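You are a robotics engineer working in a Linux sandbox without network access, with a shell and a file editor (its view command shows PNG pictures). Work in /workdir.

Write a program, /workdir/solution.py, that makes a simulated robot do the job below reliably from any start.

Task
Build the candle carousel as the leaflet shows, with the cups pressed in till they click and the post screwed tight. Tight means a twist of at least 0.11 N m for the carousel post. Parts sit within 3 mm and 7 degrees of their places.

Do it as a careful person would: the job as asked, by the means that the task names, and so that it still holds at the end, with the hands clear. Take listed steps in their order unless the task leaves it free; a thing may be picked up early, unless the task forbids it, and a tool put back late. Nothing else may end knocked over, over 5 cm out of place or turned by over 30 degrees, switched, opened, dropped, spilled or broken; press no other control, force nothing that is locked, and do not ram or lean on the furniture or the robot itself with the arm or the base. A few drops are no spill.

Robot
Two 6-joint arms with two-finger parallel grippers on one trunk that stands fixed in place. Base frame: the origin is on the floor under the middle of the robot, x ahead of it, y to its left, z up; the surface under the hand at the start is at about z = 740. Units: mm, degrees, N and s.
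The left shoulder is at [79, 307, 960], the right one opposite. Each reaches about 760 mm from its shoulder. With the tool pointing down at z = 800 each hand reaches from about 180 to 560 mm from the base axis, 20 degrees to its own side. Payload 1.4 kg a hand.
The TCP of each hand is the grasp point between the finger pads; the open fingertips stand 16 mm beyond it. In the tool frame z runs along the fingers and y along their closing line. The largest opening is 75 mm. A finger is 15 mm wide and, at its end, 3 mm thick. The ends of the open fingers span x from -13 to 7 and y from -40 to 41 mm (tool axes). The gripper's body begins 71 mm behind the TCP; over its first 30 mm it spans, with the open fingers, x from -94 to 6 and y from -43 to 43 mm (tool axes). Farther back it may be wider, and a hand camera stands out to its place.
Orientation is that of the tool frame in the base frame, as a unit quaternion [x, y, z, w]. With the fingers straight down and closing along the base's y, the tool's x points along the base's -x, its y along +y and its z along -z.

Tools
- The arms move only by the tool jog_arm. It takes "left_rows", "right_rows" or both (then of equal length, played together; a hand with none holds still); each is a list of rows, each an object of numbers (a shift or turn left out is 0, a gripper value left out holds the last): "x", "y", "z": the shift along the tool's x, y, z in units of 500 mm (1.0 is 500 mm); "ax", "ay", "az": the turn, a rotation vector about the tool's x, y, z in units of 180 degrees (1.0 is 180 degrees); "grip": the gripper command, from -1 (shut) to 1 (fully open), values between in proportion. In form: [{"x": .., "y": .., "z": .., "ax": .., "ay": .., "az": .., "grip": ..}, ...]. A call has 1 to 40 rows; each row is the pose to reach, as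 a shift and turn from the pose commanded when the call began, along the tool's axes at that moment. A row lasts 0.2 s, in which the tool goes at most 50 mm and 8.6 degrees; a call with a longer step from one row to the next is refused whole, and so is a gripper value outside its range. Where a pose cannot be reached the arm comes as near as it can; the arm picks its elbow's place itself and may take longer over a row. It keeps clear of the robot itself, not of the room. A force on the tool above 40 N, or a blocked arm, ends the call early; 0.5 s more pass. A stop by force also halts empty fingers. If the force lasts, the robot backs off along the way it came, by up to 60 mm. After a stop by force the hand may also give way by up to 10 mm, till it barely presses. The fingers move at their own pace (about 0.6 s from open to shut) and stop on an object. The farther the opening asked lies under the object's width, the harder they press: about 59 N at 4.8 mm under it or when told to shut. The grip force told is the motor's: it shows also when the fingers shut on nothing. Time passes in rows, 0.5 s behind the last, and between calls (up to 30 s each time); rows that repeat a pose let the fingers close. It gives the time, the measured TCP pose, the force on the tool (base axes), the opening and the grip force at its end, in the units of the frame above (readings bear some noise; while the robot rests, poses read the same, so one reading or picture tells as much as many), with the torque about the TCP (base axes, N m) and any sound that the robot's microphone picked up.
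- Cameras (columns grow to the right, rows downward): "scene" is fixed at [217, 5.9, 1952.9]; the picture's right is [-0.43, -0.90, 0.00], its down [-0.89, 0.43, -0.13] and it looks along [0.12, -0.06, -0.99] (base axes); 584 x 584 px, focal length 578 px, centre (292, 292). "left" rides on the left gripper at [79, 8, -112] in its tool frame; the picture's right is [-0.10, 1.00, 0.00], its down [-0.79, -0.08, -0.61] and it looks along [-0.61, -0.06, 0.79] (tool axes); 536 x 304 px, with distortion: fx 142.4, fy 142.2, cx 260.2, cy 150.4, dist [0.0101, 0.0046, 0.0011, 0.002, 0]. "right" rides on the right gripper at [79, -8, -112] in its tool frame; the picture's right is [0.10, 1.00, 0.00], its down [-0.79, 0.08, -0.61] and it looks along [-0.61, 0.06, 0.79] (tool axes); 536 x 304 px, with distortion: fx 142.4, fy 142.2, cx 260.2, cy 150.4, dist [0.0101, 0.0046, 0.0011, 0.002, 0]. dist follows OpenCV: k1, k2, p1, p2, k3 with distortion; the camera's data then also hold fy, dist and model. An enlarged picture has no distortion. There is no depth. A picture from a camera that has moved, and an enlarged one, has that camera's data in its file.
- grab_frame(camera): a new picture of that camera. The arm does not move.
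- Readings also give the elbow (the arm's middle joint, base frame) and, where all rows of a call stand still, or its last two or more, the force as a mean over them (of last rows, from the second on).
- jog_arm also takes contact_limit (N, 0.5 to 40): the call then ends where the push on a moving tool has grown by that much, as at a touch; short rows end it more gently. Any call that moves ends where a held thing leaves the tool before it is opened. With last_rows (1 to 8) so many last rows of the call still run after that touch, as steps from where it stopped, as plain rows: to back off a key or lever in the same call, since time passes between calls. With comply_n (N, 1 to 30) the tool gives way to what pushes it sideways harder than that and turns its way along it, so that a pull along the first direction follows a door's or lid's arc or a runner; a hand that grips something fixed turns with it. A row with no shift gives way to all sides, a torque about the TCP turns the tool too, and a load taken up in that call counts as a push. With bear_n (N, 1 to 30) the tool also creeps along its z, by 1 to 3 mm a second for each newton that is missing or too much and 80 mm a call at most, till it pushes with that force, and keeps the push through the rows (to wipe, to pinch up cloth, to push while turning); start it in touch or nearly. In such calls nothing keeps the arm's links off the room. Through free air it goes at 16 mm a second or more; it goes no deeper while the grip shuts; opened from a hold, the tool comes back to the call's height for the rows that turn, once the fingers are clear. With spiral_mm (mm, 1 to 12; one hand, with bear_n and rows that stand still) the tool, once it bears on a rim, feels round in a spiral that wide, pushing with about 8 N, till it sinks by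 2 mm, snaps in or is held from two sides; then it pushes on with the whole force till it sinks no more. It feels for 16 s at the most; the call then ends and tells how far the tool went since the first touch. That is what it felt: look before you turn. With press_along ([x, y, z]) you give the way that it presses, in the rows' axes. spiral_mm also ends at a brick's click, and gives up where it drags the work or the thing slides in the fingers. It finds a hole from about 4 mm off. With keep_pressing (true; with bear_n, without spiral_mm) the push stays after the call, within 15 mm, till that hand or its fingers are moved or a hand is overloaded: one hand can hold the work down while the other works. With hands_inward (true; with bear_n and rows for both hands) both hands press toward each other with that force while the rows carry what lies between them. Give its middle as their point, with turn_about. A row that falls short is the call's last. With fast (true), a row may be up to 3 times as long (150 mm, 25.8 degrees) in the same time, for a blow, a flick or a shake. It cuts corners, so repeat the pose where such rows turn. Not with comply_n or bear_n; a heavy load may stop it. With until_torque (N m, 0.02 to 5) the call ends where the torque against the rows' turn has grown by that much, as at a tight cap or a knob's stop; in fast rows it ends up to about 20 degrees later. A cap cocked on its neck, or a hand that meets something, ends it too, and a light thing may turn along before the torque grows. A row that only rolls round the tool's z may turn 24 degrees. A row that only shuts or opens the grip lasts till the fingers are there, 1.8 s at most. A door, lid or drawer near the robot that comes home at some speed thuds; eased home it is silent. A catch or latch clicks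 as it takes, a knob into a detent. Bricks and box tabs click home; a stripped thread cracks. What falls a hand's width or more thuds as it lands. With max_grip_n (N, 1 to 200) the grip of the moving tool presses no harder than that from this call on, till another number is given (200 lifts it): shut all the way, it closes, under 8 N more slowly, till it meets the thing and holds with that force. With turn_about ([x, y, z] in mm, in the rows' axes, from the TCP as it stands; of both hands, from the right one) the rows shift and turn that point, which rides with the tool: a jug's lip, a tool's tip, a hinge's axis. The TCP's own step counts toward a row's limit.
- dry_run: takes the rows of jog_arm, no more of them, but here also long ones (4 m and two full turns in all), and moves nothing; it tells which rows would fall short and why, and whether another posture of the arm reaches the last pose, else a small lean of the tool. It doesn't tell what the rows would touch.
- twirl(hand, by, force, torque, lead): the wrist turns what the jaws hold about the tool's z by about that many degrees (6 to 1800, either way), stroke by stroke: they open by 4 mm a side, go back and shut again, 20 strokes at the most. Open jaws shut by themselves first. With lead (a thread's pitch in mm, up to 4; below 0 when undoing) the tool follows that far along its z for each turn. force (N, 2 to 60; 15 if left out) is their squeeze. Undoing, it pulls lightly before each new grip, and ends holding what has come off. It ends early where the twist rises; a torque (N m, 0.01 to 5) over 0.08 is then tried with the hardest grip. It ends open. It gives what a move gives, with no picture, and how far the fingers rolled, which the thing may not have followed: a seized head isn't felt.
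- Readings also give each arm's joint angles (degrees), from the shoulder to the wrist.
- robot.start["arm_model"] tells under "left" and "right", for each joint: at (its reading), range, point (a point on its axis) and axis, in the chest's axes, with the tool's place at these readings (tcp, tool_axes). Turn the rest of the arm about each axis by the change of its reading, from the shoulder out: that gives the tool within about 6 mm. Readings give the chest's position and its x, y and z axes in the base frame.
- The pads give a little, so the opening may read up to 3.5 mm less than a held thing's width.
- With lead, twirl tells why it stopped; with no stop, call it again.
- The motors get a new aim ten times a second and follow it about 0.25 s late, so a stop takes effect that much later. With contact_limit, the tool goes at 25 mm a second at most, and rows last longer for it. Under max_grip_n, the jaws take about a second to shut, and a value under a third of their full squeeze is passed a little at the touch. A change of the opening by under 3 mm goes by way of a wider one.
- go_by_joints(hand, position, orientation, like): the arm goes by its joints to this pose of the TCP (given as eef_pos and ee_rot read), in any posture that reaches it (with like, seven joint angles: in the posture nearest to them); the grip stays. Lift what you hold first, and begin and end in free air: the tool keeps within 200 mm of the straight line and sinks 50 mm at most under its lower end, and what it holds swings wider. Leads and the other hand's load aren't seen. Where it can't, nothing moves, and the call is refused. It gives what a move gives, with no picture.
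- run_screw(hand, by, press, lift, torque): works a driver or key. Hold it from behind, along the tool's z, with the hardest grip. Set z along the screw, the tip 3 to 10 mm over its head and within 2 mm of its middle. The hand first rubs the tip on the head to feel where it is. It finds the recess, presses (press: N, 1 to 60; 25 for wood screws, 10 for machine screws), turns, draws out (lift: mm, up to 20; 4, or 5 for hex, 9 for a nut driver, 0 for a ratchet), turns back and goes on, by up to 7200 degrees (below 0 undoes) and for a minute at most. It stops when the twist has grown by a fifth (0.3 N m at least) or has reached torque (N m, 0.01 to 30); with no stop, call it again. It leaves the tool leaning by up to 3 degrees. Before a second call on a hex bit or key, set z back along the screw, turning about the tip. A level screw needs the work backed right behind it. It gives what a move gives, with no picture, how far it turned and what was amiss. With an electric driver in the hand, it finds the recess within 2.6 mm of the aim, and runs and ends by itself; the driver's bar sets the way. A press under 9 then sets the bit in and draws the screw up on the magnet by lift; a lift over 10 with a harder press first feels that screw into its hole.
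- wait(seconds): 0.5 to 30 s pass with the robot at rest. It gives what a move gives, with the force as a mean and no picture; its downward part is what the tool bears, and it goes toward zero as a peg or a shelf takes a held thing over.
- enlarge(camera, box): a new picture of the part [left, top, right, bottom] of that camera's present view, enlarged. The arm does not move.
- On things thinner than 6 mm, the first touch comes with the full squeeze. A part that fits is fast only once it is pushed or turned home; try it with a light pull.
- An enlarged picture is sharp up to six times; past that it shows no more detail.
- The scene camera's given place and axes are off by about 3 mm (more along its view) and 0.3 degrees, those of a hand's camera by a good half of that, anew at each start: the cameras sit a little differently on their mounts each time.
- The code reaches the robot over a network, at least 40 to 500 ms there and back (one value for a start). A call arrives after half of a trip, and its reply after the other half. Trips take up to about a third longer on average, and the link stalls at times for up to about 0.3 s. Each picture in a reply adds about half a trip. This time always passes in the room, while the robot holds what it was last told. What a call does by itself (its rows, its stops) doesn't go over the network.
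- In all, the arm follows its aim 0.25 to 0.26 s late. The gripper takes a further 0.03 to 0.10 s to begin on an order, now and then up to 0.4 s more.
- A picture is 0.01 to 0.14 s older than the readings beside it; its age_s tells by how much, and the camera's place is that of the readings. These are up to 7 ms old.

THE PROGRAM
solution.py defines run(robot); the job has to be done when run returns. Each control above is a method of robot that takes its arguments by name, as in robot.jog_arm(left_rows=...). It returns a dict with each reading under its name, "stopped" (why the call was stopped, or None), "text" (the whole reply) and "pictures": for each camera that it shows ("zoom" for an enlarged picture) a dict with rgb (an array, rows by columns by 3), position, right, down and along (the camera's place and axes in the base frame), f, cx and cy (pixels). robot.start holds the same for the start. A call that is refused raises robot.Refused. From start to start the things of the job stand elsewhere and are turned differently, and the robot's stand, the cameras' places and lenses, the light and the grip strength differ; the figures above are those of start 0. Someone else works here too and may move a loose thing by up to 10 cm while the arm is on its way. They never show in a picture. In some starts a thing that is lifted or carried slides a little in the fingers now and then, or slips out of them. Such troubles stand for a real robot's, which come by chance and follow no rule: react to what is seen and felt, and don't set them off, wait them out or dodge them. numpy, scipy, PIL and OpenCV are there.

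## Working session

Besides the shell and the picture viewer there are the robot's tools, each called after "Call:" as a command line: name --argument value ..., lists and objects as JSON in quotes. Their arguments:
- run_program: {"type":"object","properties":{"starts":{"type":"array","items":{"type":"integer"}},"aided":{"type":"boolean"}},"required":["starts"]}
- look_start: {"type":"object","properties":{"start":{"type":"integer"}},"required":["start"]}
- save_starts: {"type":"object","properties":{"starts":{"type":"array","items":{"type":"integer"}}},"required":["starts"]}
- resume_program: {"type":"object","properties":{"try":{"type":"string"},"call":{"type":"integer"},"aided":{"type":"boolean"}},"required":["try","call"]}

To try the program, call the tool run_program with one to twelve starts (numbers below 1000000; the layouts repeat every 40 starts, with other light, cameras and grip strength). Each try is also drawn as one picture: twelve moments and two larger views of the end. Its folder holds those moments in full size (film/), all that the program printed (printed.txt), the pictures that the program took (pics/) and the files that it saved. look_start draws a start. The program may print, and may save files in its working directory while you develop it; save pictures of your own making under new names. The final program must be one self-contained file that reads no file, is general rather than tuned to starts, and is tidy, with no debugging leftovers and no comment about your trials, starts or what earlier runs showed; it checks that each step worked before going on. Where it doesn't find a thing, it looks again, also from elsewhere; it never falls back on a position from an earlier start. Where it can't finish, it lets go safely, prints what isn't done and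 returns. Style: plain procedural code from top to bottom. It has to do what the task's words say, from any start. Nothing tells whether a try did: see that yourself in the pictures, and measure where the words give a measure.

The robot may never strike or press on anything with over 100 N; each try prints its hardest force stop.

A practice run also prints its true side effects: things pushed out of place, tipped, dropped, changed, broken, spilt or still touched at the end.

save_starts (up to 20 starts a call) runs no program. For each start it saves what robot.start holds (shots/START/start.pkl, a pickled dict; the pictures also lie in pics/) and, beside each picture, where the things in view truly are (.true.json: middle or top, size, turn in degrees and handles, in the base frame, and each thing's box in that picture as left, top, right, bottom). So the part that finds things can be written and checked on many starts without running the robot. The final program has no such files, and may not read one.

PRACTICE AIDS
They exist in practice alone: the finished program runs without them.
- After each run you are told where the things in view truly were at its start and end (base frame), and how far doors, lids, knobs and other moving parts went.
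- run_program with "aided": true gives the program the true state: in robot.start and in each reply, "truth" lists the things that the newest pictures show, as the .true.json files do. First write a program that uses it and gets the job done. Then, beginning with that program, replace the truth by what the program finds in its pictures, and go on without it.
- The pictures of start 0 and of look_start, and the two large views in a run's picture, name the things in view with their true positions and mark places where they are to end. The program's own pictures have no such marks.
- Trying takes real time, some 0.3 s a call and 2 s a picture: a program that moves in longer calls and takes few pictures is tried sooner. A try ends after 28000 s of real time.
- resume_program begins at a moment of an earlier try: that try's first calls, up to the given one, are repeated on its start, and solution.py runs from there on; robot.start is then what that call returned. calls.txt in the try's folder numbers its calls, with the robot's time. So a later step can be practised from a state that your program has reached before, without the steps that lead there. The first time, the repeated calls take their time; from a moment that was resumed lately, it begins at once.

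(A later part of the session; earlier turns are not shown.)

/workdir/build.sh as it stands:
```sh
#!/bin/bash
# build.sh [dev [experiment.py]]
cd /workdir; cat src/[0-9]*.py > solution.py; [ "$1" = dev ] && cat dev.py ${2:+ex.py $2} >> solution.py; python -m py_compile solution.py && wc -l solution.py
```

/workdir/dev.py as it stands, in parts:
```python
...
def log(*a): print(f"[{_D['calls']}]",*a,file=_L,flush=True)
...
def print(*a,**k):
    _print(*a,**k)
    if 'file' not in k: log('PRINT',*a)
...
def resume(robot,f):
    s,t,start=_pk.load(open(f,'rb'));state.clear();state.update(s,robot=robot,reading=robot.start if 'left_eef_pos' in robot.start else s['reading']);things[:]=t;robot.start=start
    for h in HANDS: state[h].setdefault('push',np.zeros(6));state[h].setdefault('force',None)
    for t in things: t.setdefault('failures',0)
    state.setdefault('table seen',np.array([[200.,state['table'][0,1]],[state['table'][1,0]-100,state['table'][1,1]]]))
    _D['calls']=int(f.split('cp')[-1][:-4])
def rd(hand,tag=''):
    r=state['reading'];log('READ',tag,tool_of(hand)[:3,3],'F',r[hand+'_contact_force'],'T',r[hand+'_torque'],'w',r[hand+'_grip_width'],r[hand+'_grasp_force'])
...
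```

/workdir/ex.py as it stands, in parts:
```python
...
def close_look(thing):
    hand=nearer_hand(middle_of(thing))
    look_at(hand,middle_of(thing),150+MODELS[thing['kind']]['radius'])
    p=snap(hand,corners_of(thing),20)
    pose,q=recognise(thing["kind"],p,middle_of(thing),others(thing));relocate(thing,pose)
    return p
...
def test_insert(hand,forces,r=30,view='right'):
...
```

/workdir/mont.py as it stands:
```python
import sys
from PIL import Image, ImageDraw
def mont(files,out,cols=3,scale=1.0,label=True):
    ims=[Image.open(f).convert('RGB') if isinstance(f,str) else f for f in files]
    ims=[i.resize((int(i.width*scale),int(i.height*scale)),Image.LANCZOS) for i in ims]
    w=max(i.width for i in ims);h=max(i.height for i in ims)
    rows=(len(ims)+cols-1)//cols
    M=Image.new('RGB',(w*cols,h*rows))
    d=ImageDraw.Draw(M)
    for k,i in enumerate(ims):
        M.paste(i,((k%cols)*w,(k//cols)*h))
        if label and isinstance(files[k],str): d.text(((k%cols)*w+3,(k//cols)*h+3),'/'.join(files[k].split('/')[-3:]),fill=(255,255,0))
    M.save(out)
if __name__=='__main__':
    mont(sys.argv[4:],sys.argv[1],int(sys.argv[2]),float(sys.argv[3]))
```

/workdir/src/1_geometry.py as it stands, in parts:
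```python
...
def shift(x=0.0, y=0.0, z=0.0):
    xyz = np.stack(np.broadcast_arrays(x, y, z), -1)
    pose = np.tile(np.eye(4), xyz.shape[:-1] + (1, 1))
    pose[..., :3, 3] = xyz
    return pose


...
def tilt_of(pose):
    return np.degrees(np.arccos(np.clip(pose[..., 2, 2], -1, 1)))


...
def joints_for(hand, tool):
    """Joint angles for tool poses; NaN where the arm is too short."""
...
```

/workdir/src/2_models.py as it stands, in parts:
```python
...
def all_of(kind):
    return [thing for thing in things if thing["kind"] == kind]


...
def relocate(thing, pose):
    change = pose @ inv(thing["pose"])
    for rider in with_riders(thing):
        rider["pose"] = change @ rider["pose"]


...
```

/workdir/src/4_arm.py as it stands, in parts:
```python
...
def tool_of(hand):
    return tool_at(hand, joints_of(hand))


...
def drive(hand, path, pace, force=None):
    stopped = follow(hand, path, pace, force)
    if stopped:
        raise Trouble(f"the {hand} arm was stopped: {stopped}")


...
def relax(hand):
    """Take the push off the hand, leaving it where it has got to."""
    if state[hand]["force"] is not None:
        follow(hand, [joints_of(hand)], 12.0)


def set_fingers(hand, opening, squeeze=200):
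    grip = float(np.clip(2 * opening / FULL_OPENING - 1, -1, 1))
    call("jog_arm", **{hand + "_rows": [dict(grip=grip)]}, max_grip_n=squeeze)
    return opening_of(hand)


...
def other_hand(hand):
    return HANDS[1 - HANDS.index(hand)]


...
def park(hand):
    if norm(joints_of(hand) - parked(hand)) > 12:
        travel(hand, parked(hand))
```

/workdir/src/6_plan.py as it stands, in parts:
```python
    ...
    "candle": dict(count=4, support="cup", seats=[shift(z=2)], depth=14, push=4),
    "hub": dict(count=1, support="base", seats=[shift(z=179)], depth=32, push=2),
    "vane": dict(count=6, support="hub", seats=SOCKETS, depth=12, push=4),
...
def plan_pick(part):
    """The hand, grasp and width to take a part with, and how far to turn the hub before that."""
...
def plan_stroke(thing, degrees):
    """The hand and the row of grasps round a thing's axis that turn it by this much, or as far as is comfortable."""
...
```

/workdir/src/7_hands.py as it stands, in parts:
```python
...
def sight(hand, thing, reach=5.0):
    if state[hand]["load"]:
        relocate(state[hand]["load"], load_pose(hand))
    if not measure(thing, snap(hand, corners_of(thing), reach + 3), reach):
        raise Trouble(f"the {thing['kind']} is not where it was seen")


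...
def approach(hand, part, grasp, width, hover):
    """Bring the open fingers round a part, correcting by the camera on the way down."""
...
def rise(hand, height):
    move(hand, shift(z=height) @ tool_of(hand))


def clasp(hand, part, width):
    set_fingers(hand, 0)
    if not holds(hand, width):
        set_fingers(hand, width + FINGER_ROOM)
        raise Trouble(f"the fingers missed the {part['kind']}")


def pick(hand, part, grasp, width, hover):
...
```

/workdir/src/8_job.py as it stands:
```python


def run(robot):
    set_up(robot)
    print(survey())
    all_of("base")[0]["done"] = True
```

View /tmp/m.png

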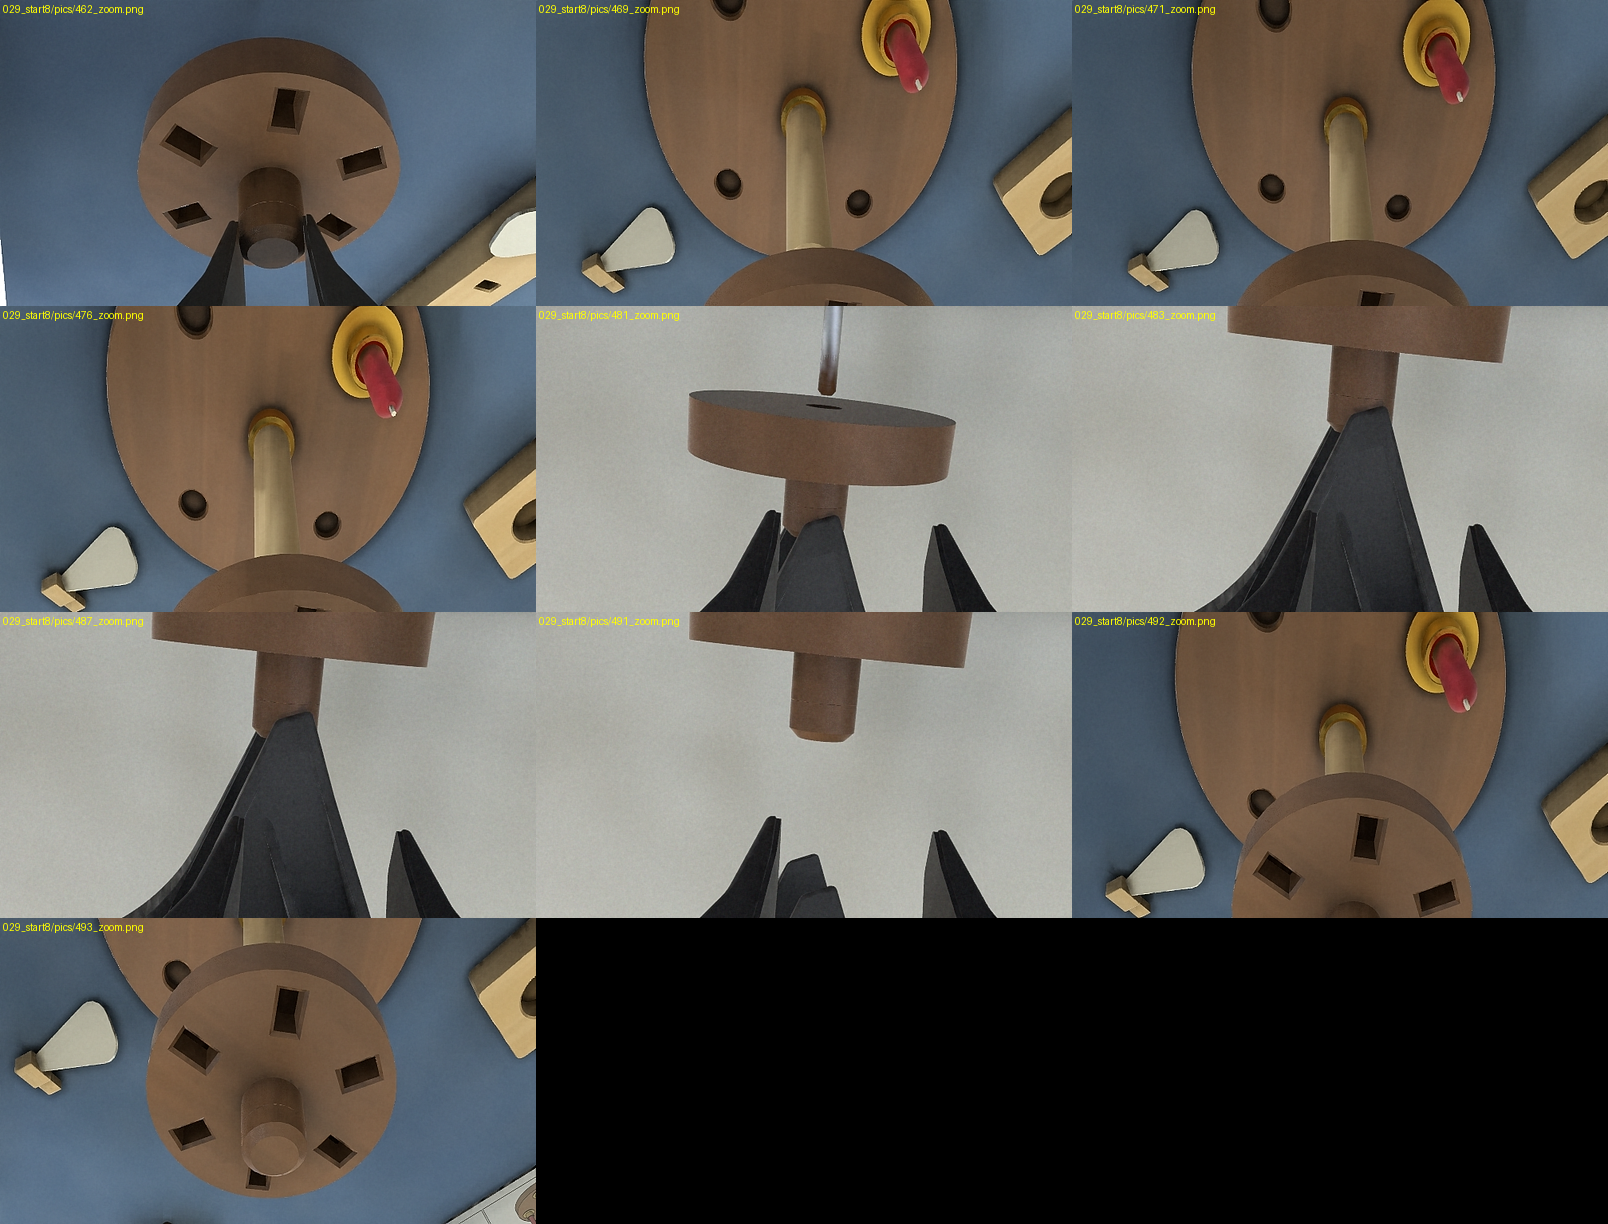

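```bash
cd /workdir && sed -i 's/seats=\[shift(z=179)\], depth=32/seats=[shift(z=181)], depth=30/' src/6_plan.py
cat > e11.py <<'EOF'
def experiment(robot):
    resume(robot,'/workdir/runs/029_start8/cp434.pkl')
    base=all_of('base')[0];hub=all_of('hub')[0]
    park('left')
    vane=min(all_of('vane'),key=lambda v:norm(v['pose'][:2,3]-[514,-421]))
    close_look(vane)
    hand,grasp,width,deg=plan_pick(vane)
    if deg:
        h,row,w=plan_stroke(hub,deg);log('stroke',h,len(row),tilt_of(row[0]))
        approach(h,hub,row[0],w,55);clasp(h,hub,w);start=tool_of(h)
        drive(h,joints_for(h,shift(*(start-hub['pose']@row[0])[:3,3])@hub['pose']@row[1:]),6.,0.);rd(h,'turned');relax(h)
        relocate(hub,hub['pose']@row[-1]@inv(row[0]));set_fingers(h,w+12);rise(h,55);sight(h,hub)
        hand,grasp,width,deg=plan_pick(vane)
    pick(hand,vane,grasp,width,35)
    test_insert(hand,(2,4,7),45,other_hand(hand))
EOF
./build.sh dev e11.py
```

```text
1612 solution.py
```

Call:
resume_program --try "029_start8" --call 434

```text
start 8: the program ran to its end; ended at 914 s after 54 calls; force stops 0; side effects: none; picture: runs/030_start8/film.png
truly, at the start (base frame, mm): carousel base middle [448.0, -1.0, 756.0], turned -89.0 degrees; small red candle middle [488.0, 333.0, 788.0], turned -92.0 degrees; small red candle middle [486.0, 293.0, 788.0], turned -92.0 degrees; small red candle middle [484.0, 253.0, 788.0], turned -92.0 degrees; small red candle middle [482.0, 213.0, 788.0], turned -92.0 degrees; rotor hub middle [269.0, -196.0, 762.0], turned 163.0 degrees; rotor vane middle [352.0, -408.0, 750.0], turned -64.0 degrees; rotor vane middle [440.0, -196.0, 763.0], turned -160.0 degrees; rotor vane middle [563.0, -145.0, 750.0], turned -43.0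 degrees; rotor vane middle [539.0, -334.0, 750.0], turned -127.0 degrees; rotor vane middle [551.0, -410.0, 750.0], turned -4.0 degrees; rotor vane middle [280.0, -77.0, 750.0], turned 67.0 degrees; candle cup middle [388.0, 279.0, 754.0], turned -83.0 degrees; candle cup middle [376.0, 140.0, 754.0], turned 111.0 degrees; candle cup middle [429.0, 482.0, 754.0], turned 28.0 degrees; candle cup middle [576.0, 258.0, 754.0], turned 88.0 degrees
truly, at the end (base frame, mm): carousel base middle [319.0, 78.0, 756.0], turned -58.0 degrees; small red candle middle [487.0, 333.0, 788.0], turned -93.0 degrees; small red candle middle [486.0, 293.0, 788.0], turned -93.0 degrees; small red candle middle [484.0, 253.0, 788.0], turned -93.0 degrees; small red candle middle [333.0, 139.0, 807.0], turned -58.0 degrees; rotor hub middle [319.0, 78.0, 946.0], turned -163.0 degrees; rotor vane middle [352.0, -408.0, 750.0], turned -64.0 degrees; rotor vane middle [440.0, -196.0, 763.0], turned -160.0 degrees; rotor vane middle [563.0, -145.0, 750.0], turned -43.0 degrees; rotor vane middle [539.0, -334.0, 750.0], turned -127.0 degrees; rotor vane middle [305.0, 15.0, 943.0], turned -103.0 degrees; rotor vane middle [280.0, -77.0, 750.0], turned 67.0 degrees; candle cup middle [388.0, 279.0, 754.0], turned -83.0 degrees; candle cup middle [333.0, 139.0, 768.0], turned 172.0 degrees; candle cup middle [429.0, 482.0, 754.0], turned 28.0 degrees; candle cup middle [576.0, 258.0, 754.0], turned 88.0 degrees
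```

```bash
cd /workdir; cat runs/030_start8/dev.txt | cut -c1-200; python mont.py /tmp/m.png 3 1 $(ls runs/030_start8/ov/*.png | tail -12) $(ls runs/030_start8/pics/*zoom.png | tail -6 | head -4)
```

```text
[437] recognise vane pic 437 [ 547. -418.  750.] q 0.98 (array([ 538.9, -422.4,  748.8]), array([ -4.,  -3., -76.])) t58
[437] plan vane right 52 pick 12 onward 48 finish 48 best pick 1 best finish 20 turn 15.0 tilts 22 55
[437] stroke left 4 169.99999999999997
[441] see hub q 0.83 at [316.3  74.4 939.3] [61.7  0.2  0. ] d [-0.4  0.1  0.2] rot 0.2
[444] see hub q 0.86 at [315.8  74.2 939.5] [61.7  0.2 -0. ] d [-0.5 -0.2  0.1] rot 0.0
[449] READ turned [313.77  76.53 965.12] F [-0.8, 0.2, -0.1] T [-0.06, -0.05, 0.01] w 20.8 50.4
[453] see hub q 0.84 at [317.1  75.1 939.1] [76.9  0.2  0.1] d [ 1.3  0.9 -0.3] rot 0.2
[453] plan vane right 52 pick 12 onward 39 finish 39 best pick 1 best finish 20 turn 0.0 tilts 22 55
[457] see vane q 0.97 at [ 506.9 -424.2  744.9] [ -4.5  -3.3 -76.5] d [ 0.2  0.8 -0.7] rot 0.2
[460] see vane q 0.99 at [ 506.9 -424.5  744.6] [ -4.4  -3.5 -76.5] d [ 0.1 -0.3 -0.3] rot 0.2
[465] load vane q 0.98 first 0.98 change [-1.7 -0.  -1.1  1.1  2.3  0.8] w 14.7
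[465] seat cost [  inf   inf   inf 39.07   inf   inf]
[468] load vane q 0.97 first 0.97 change [ 0.5  0.2 -0.7  0.6 -0.4  0.2] w 14.7
[469] see hub q 0.84 at [316.8  72.3 940.9] [76.3 -0.   0.2] d [-0.3 -2.9  1.7] rot 0.6
[471] see hub q 0.82 at [316.3  72.4 941.2] [76.3 -0.   0.2] d [-0.5  0.1  0.4] rot 0.0
[472] see hub q 0.82 at [316.3  72.4 941.3] [76.3 -0.   0.2] d [0. 0. 0.] rot 0.0
[474] see hub q 0.83 at [316.4  72.3 941.5] [76.3 -0.   0.2] d [ 0.1 -0.1  0.2] rot 0.1
[475] side view elev -8.000000000000009
[476] CHECKPOINT over
[477] READ down 2.3 [298.58  45.21 969.24] F [-0.3, 0.0, 1.2] T [0.0, -0.01, 0.02] w 14.7 51.0
[479] READ f2 h -0.9 [298.18  45.53 965.73] F [0.3, 0.1, 1.8] T [0.0, -0.02, -0.01] w 14.7 50.9
[480] READ f4 h -1.5 [296.77  45.99 964.83] F [1.4, -5.5, 2.7] T [0.04, -0.09, 0.04] w 14.7 50.6
[481] READ f7 h -2.5 [296.39  46.42 963.25] F [0.6, -5.2, 5.3] T [0.06, -0.09, 0.04] w 14.7 51.2
[483] READ relaxed -0.6 [297.57  46.54 966.41] F [0.4, 0.7, 2.4] T [0.0, 0.01, -0.01] w 14.7 50.4
[487] see hub q 0.81 at [316.6  72.6 942. ] [75.6 -0.1 -0. ] d [0.1 0.3 0.5] rot 0.7
[488] see vane q 0.96 at [308.5  40.9 941.7] [-103.9    5.4   -0.1] d [-0.1 -0.7 -0.2] rot 5.3
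[488] RESULT [ 0.72  0.05 -0.17 -0.14  5.24  0.52]
[488] CHECKPOINT vane
[488] END real 150 s cpu 19 s
```

View /tmp/m.png

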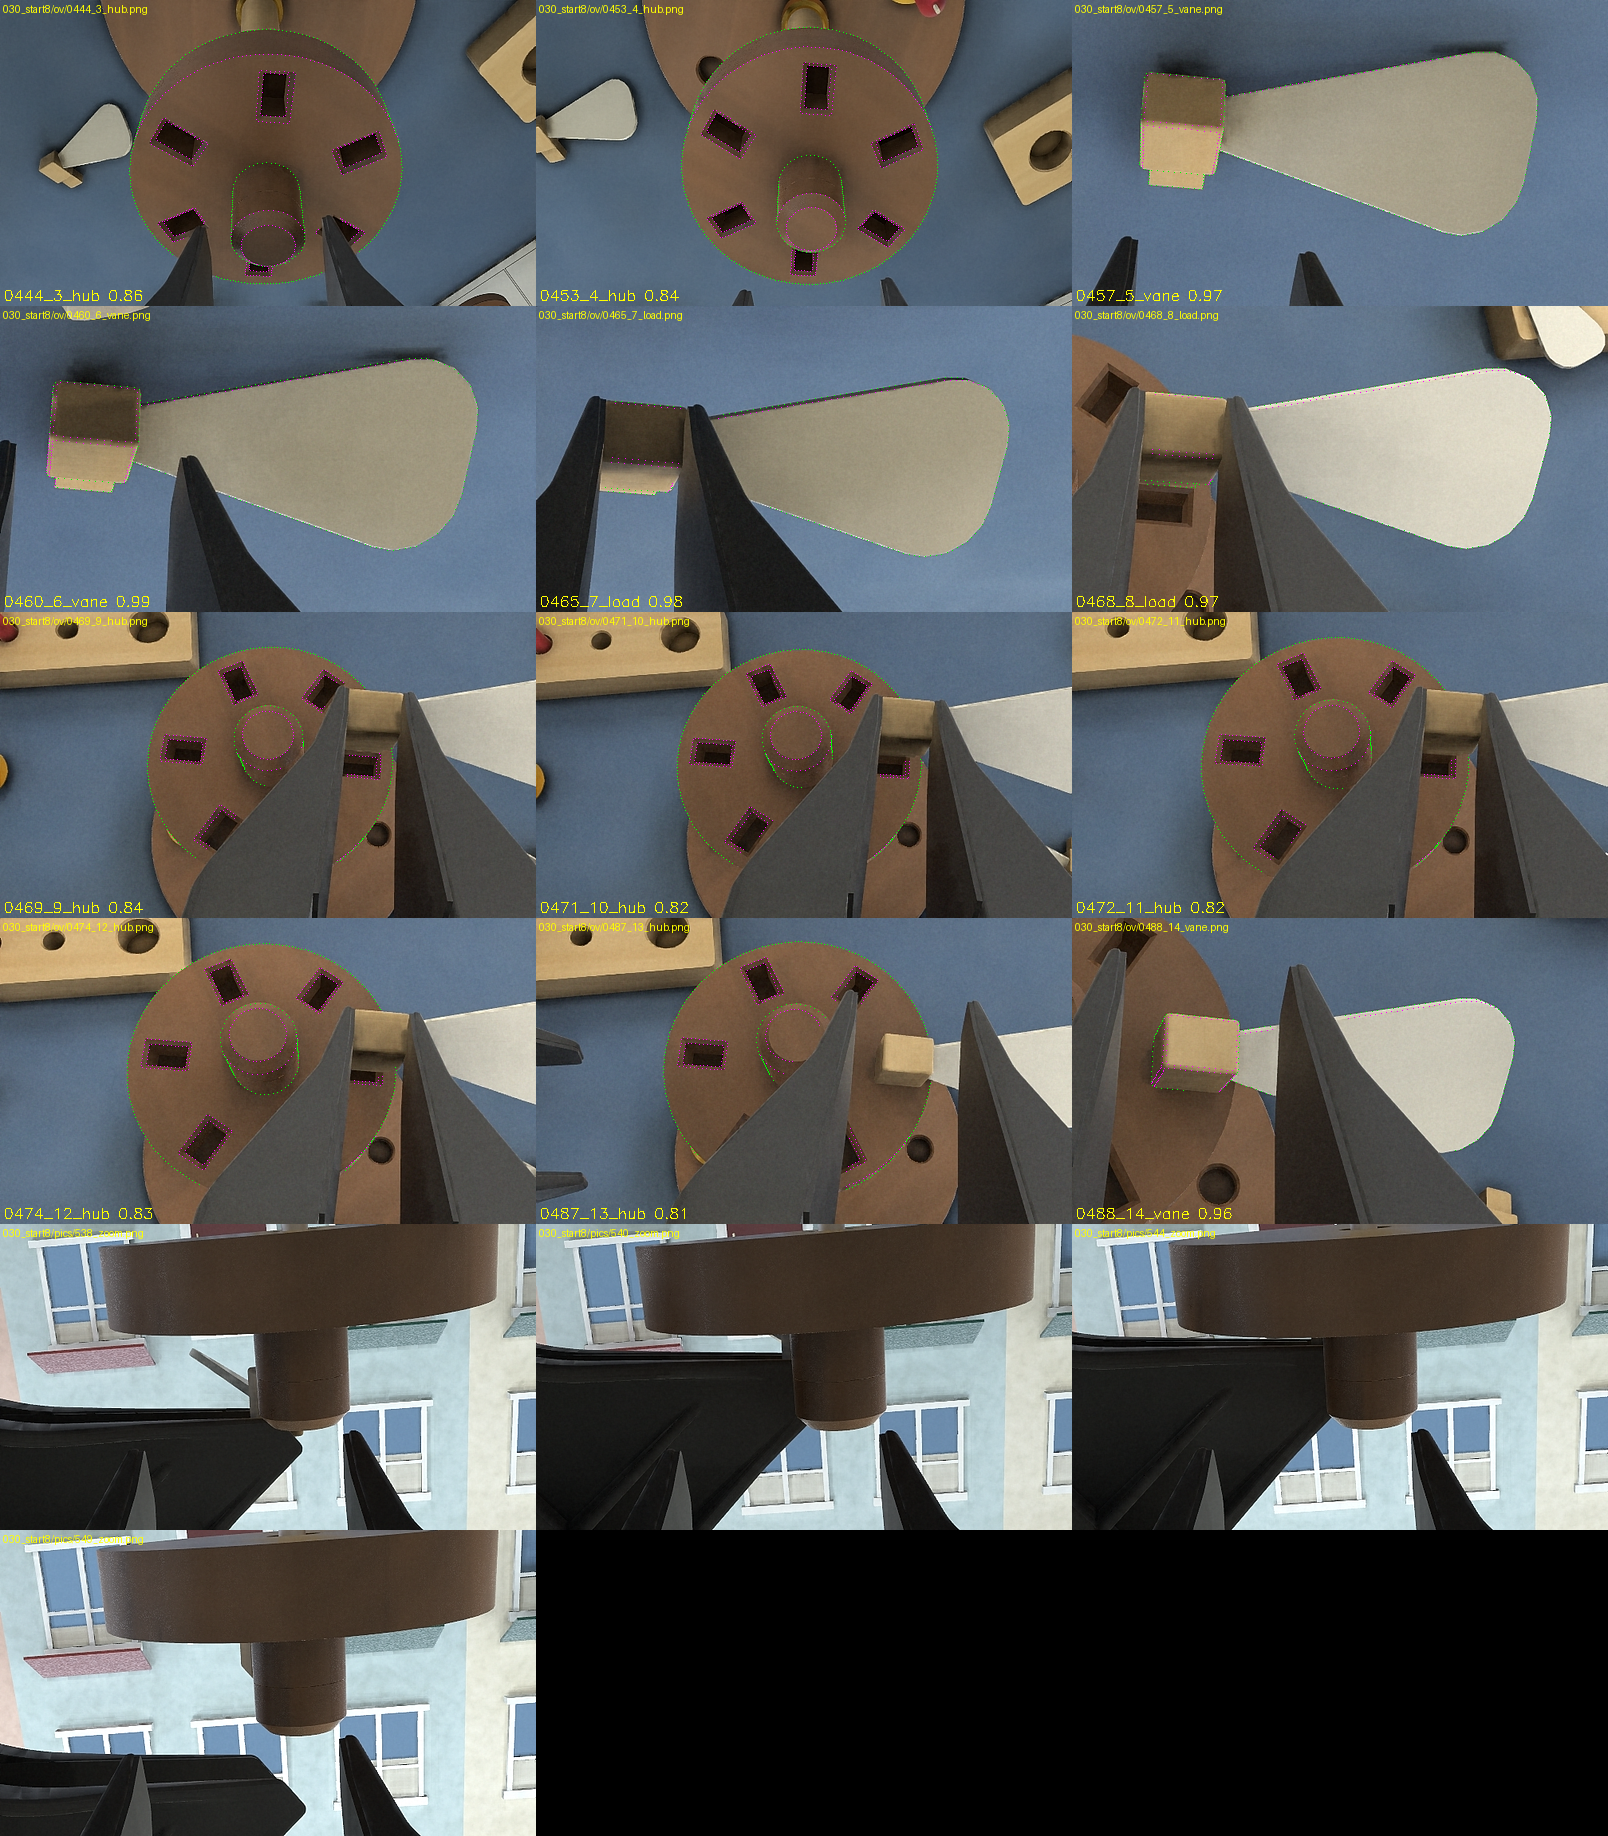

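View /workdir/runs/030_start8/film.png

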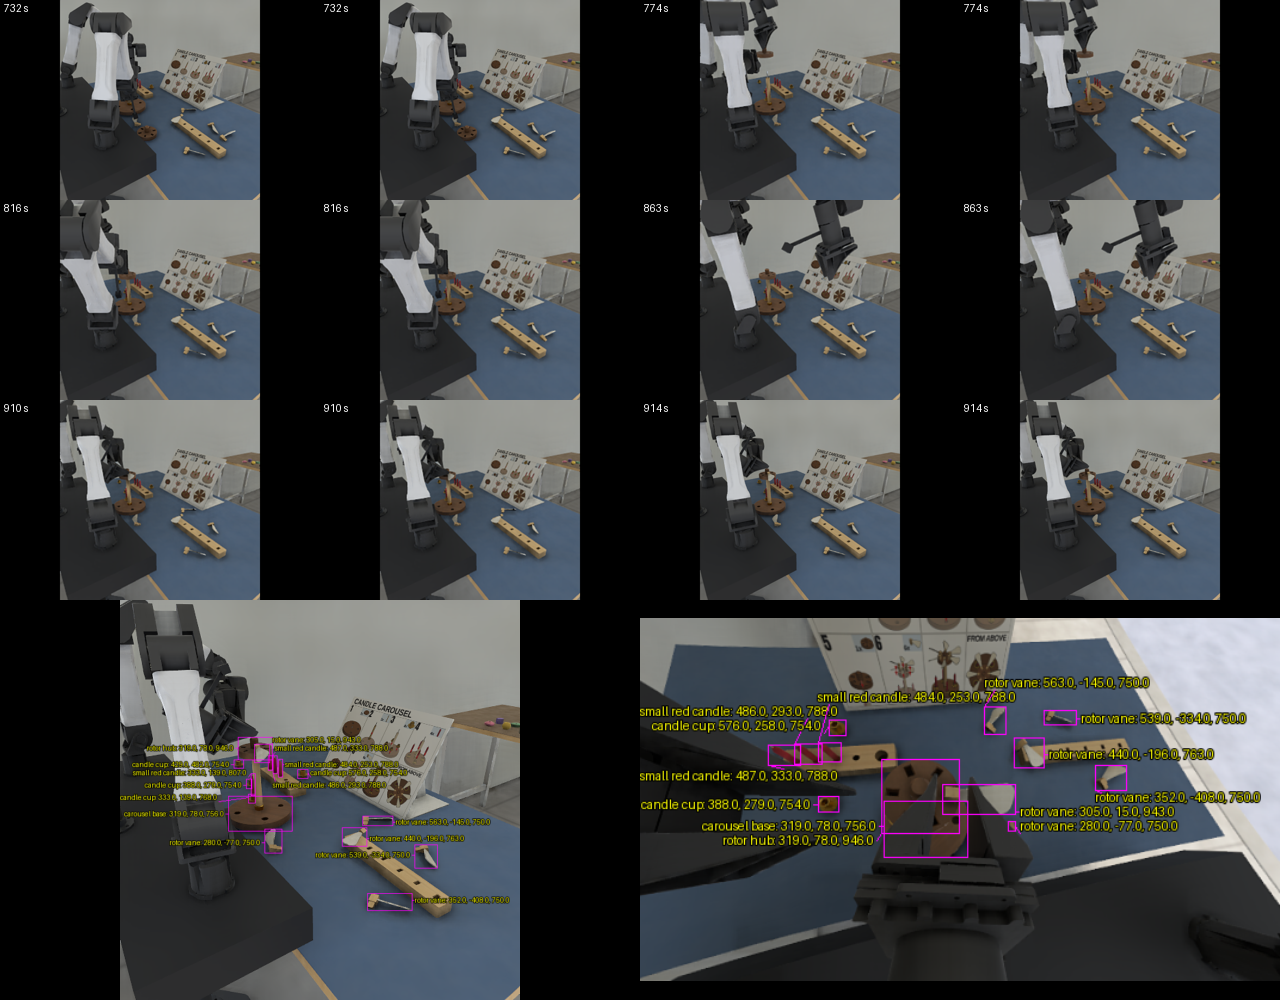

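```bash
cd /workdir && ls runs/030_start8/film; python -c "
from PIL import Image;import glob
for f in sorted(glob.glob('runs/030_start8/film/*')): print(f,Image.open(f).size)" | tail -3
```

```text
00_732s.png
01_732s.png
02_774s.png
03_774s.png
04_816s.png
05_816s.png
06_863s.png
07_863s.png
08_910s.png
09_910s.png
10_914s.png
11_914s.png
runs/030_start8/film/09_910s.png (640, 400)
runs/030_start8/film/10_914s.png (640, 400)
runs/030_start8/film/11_914s.png (640, 400)
```

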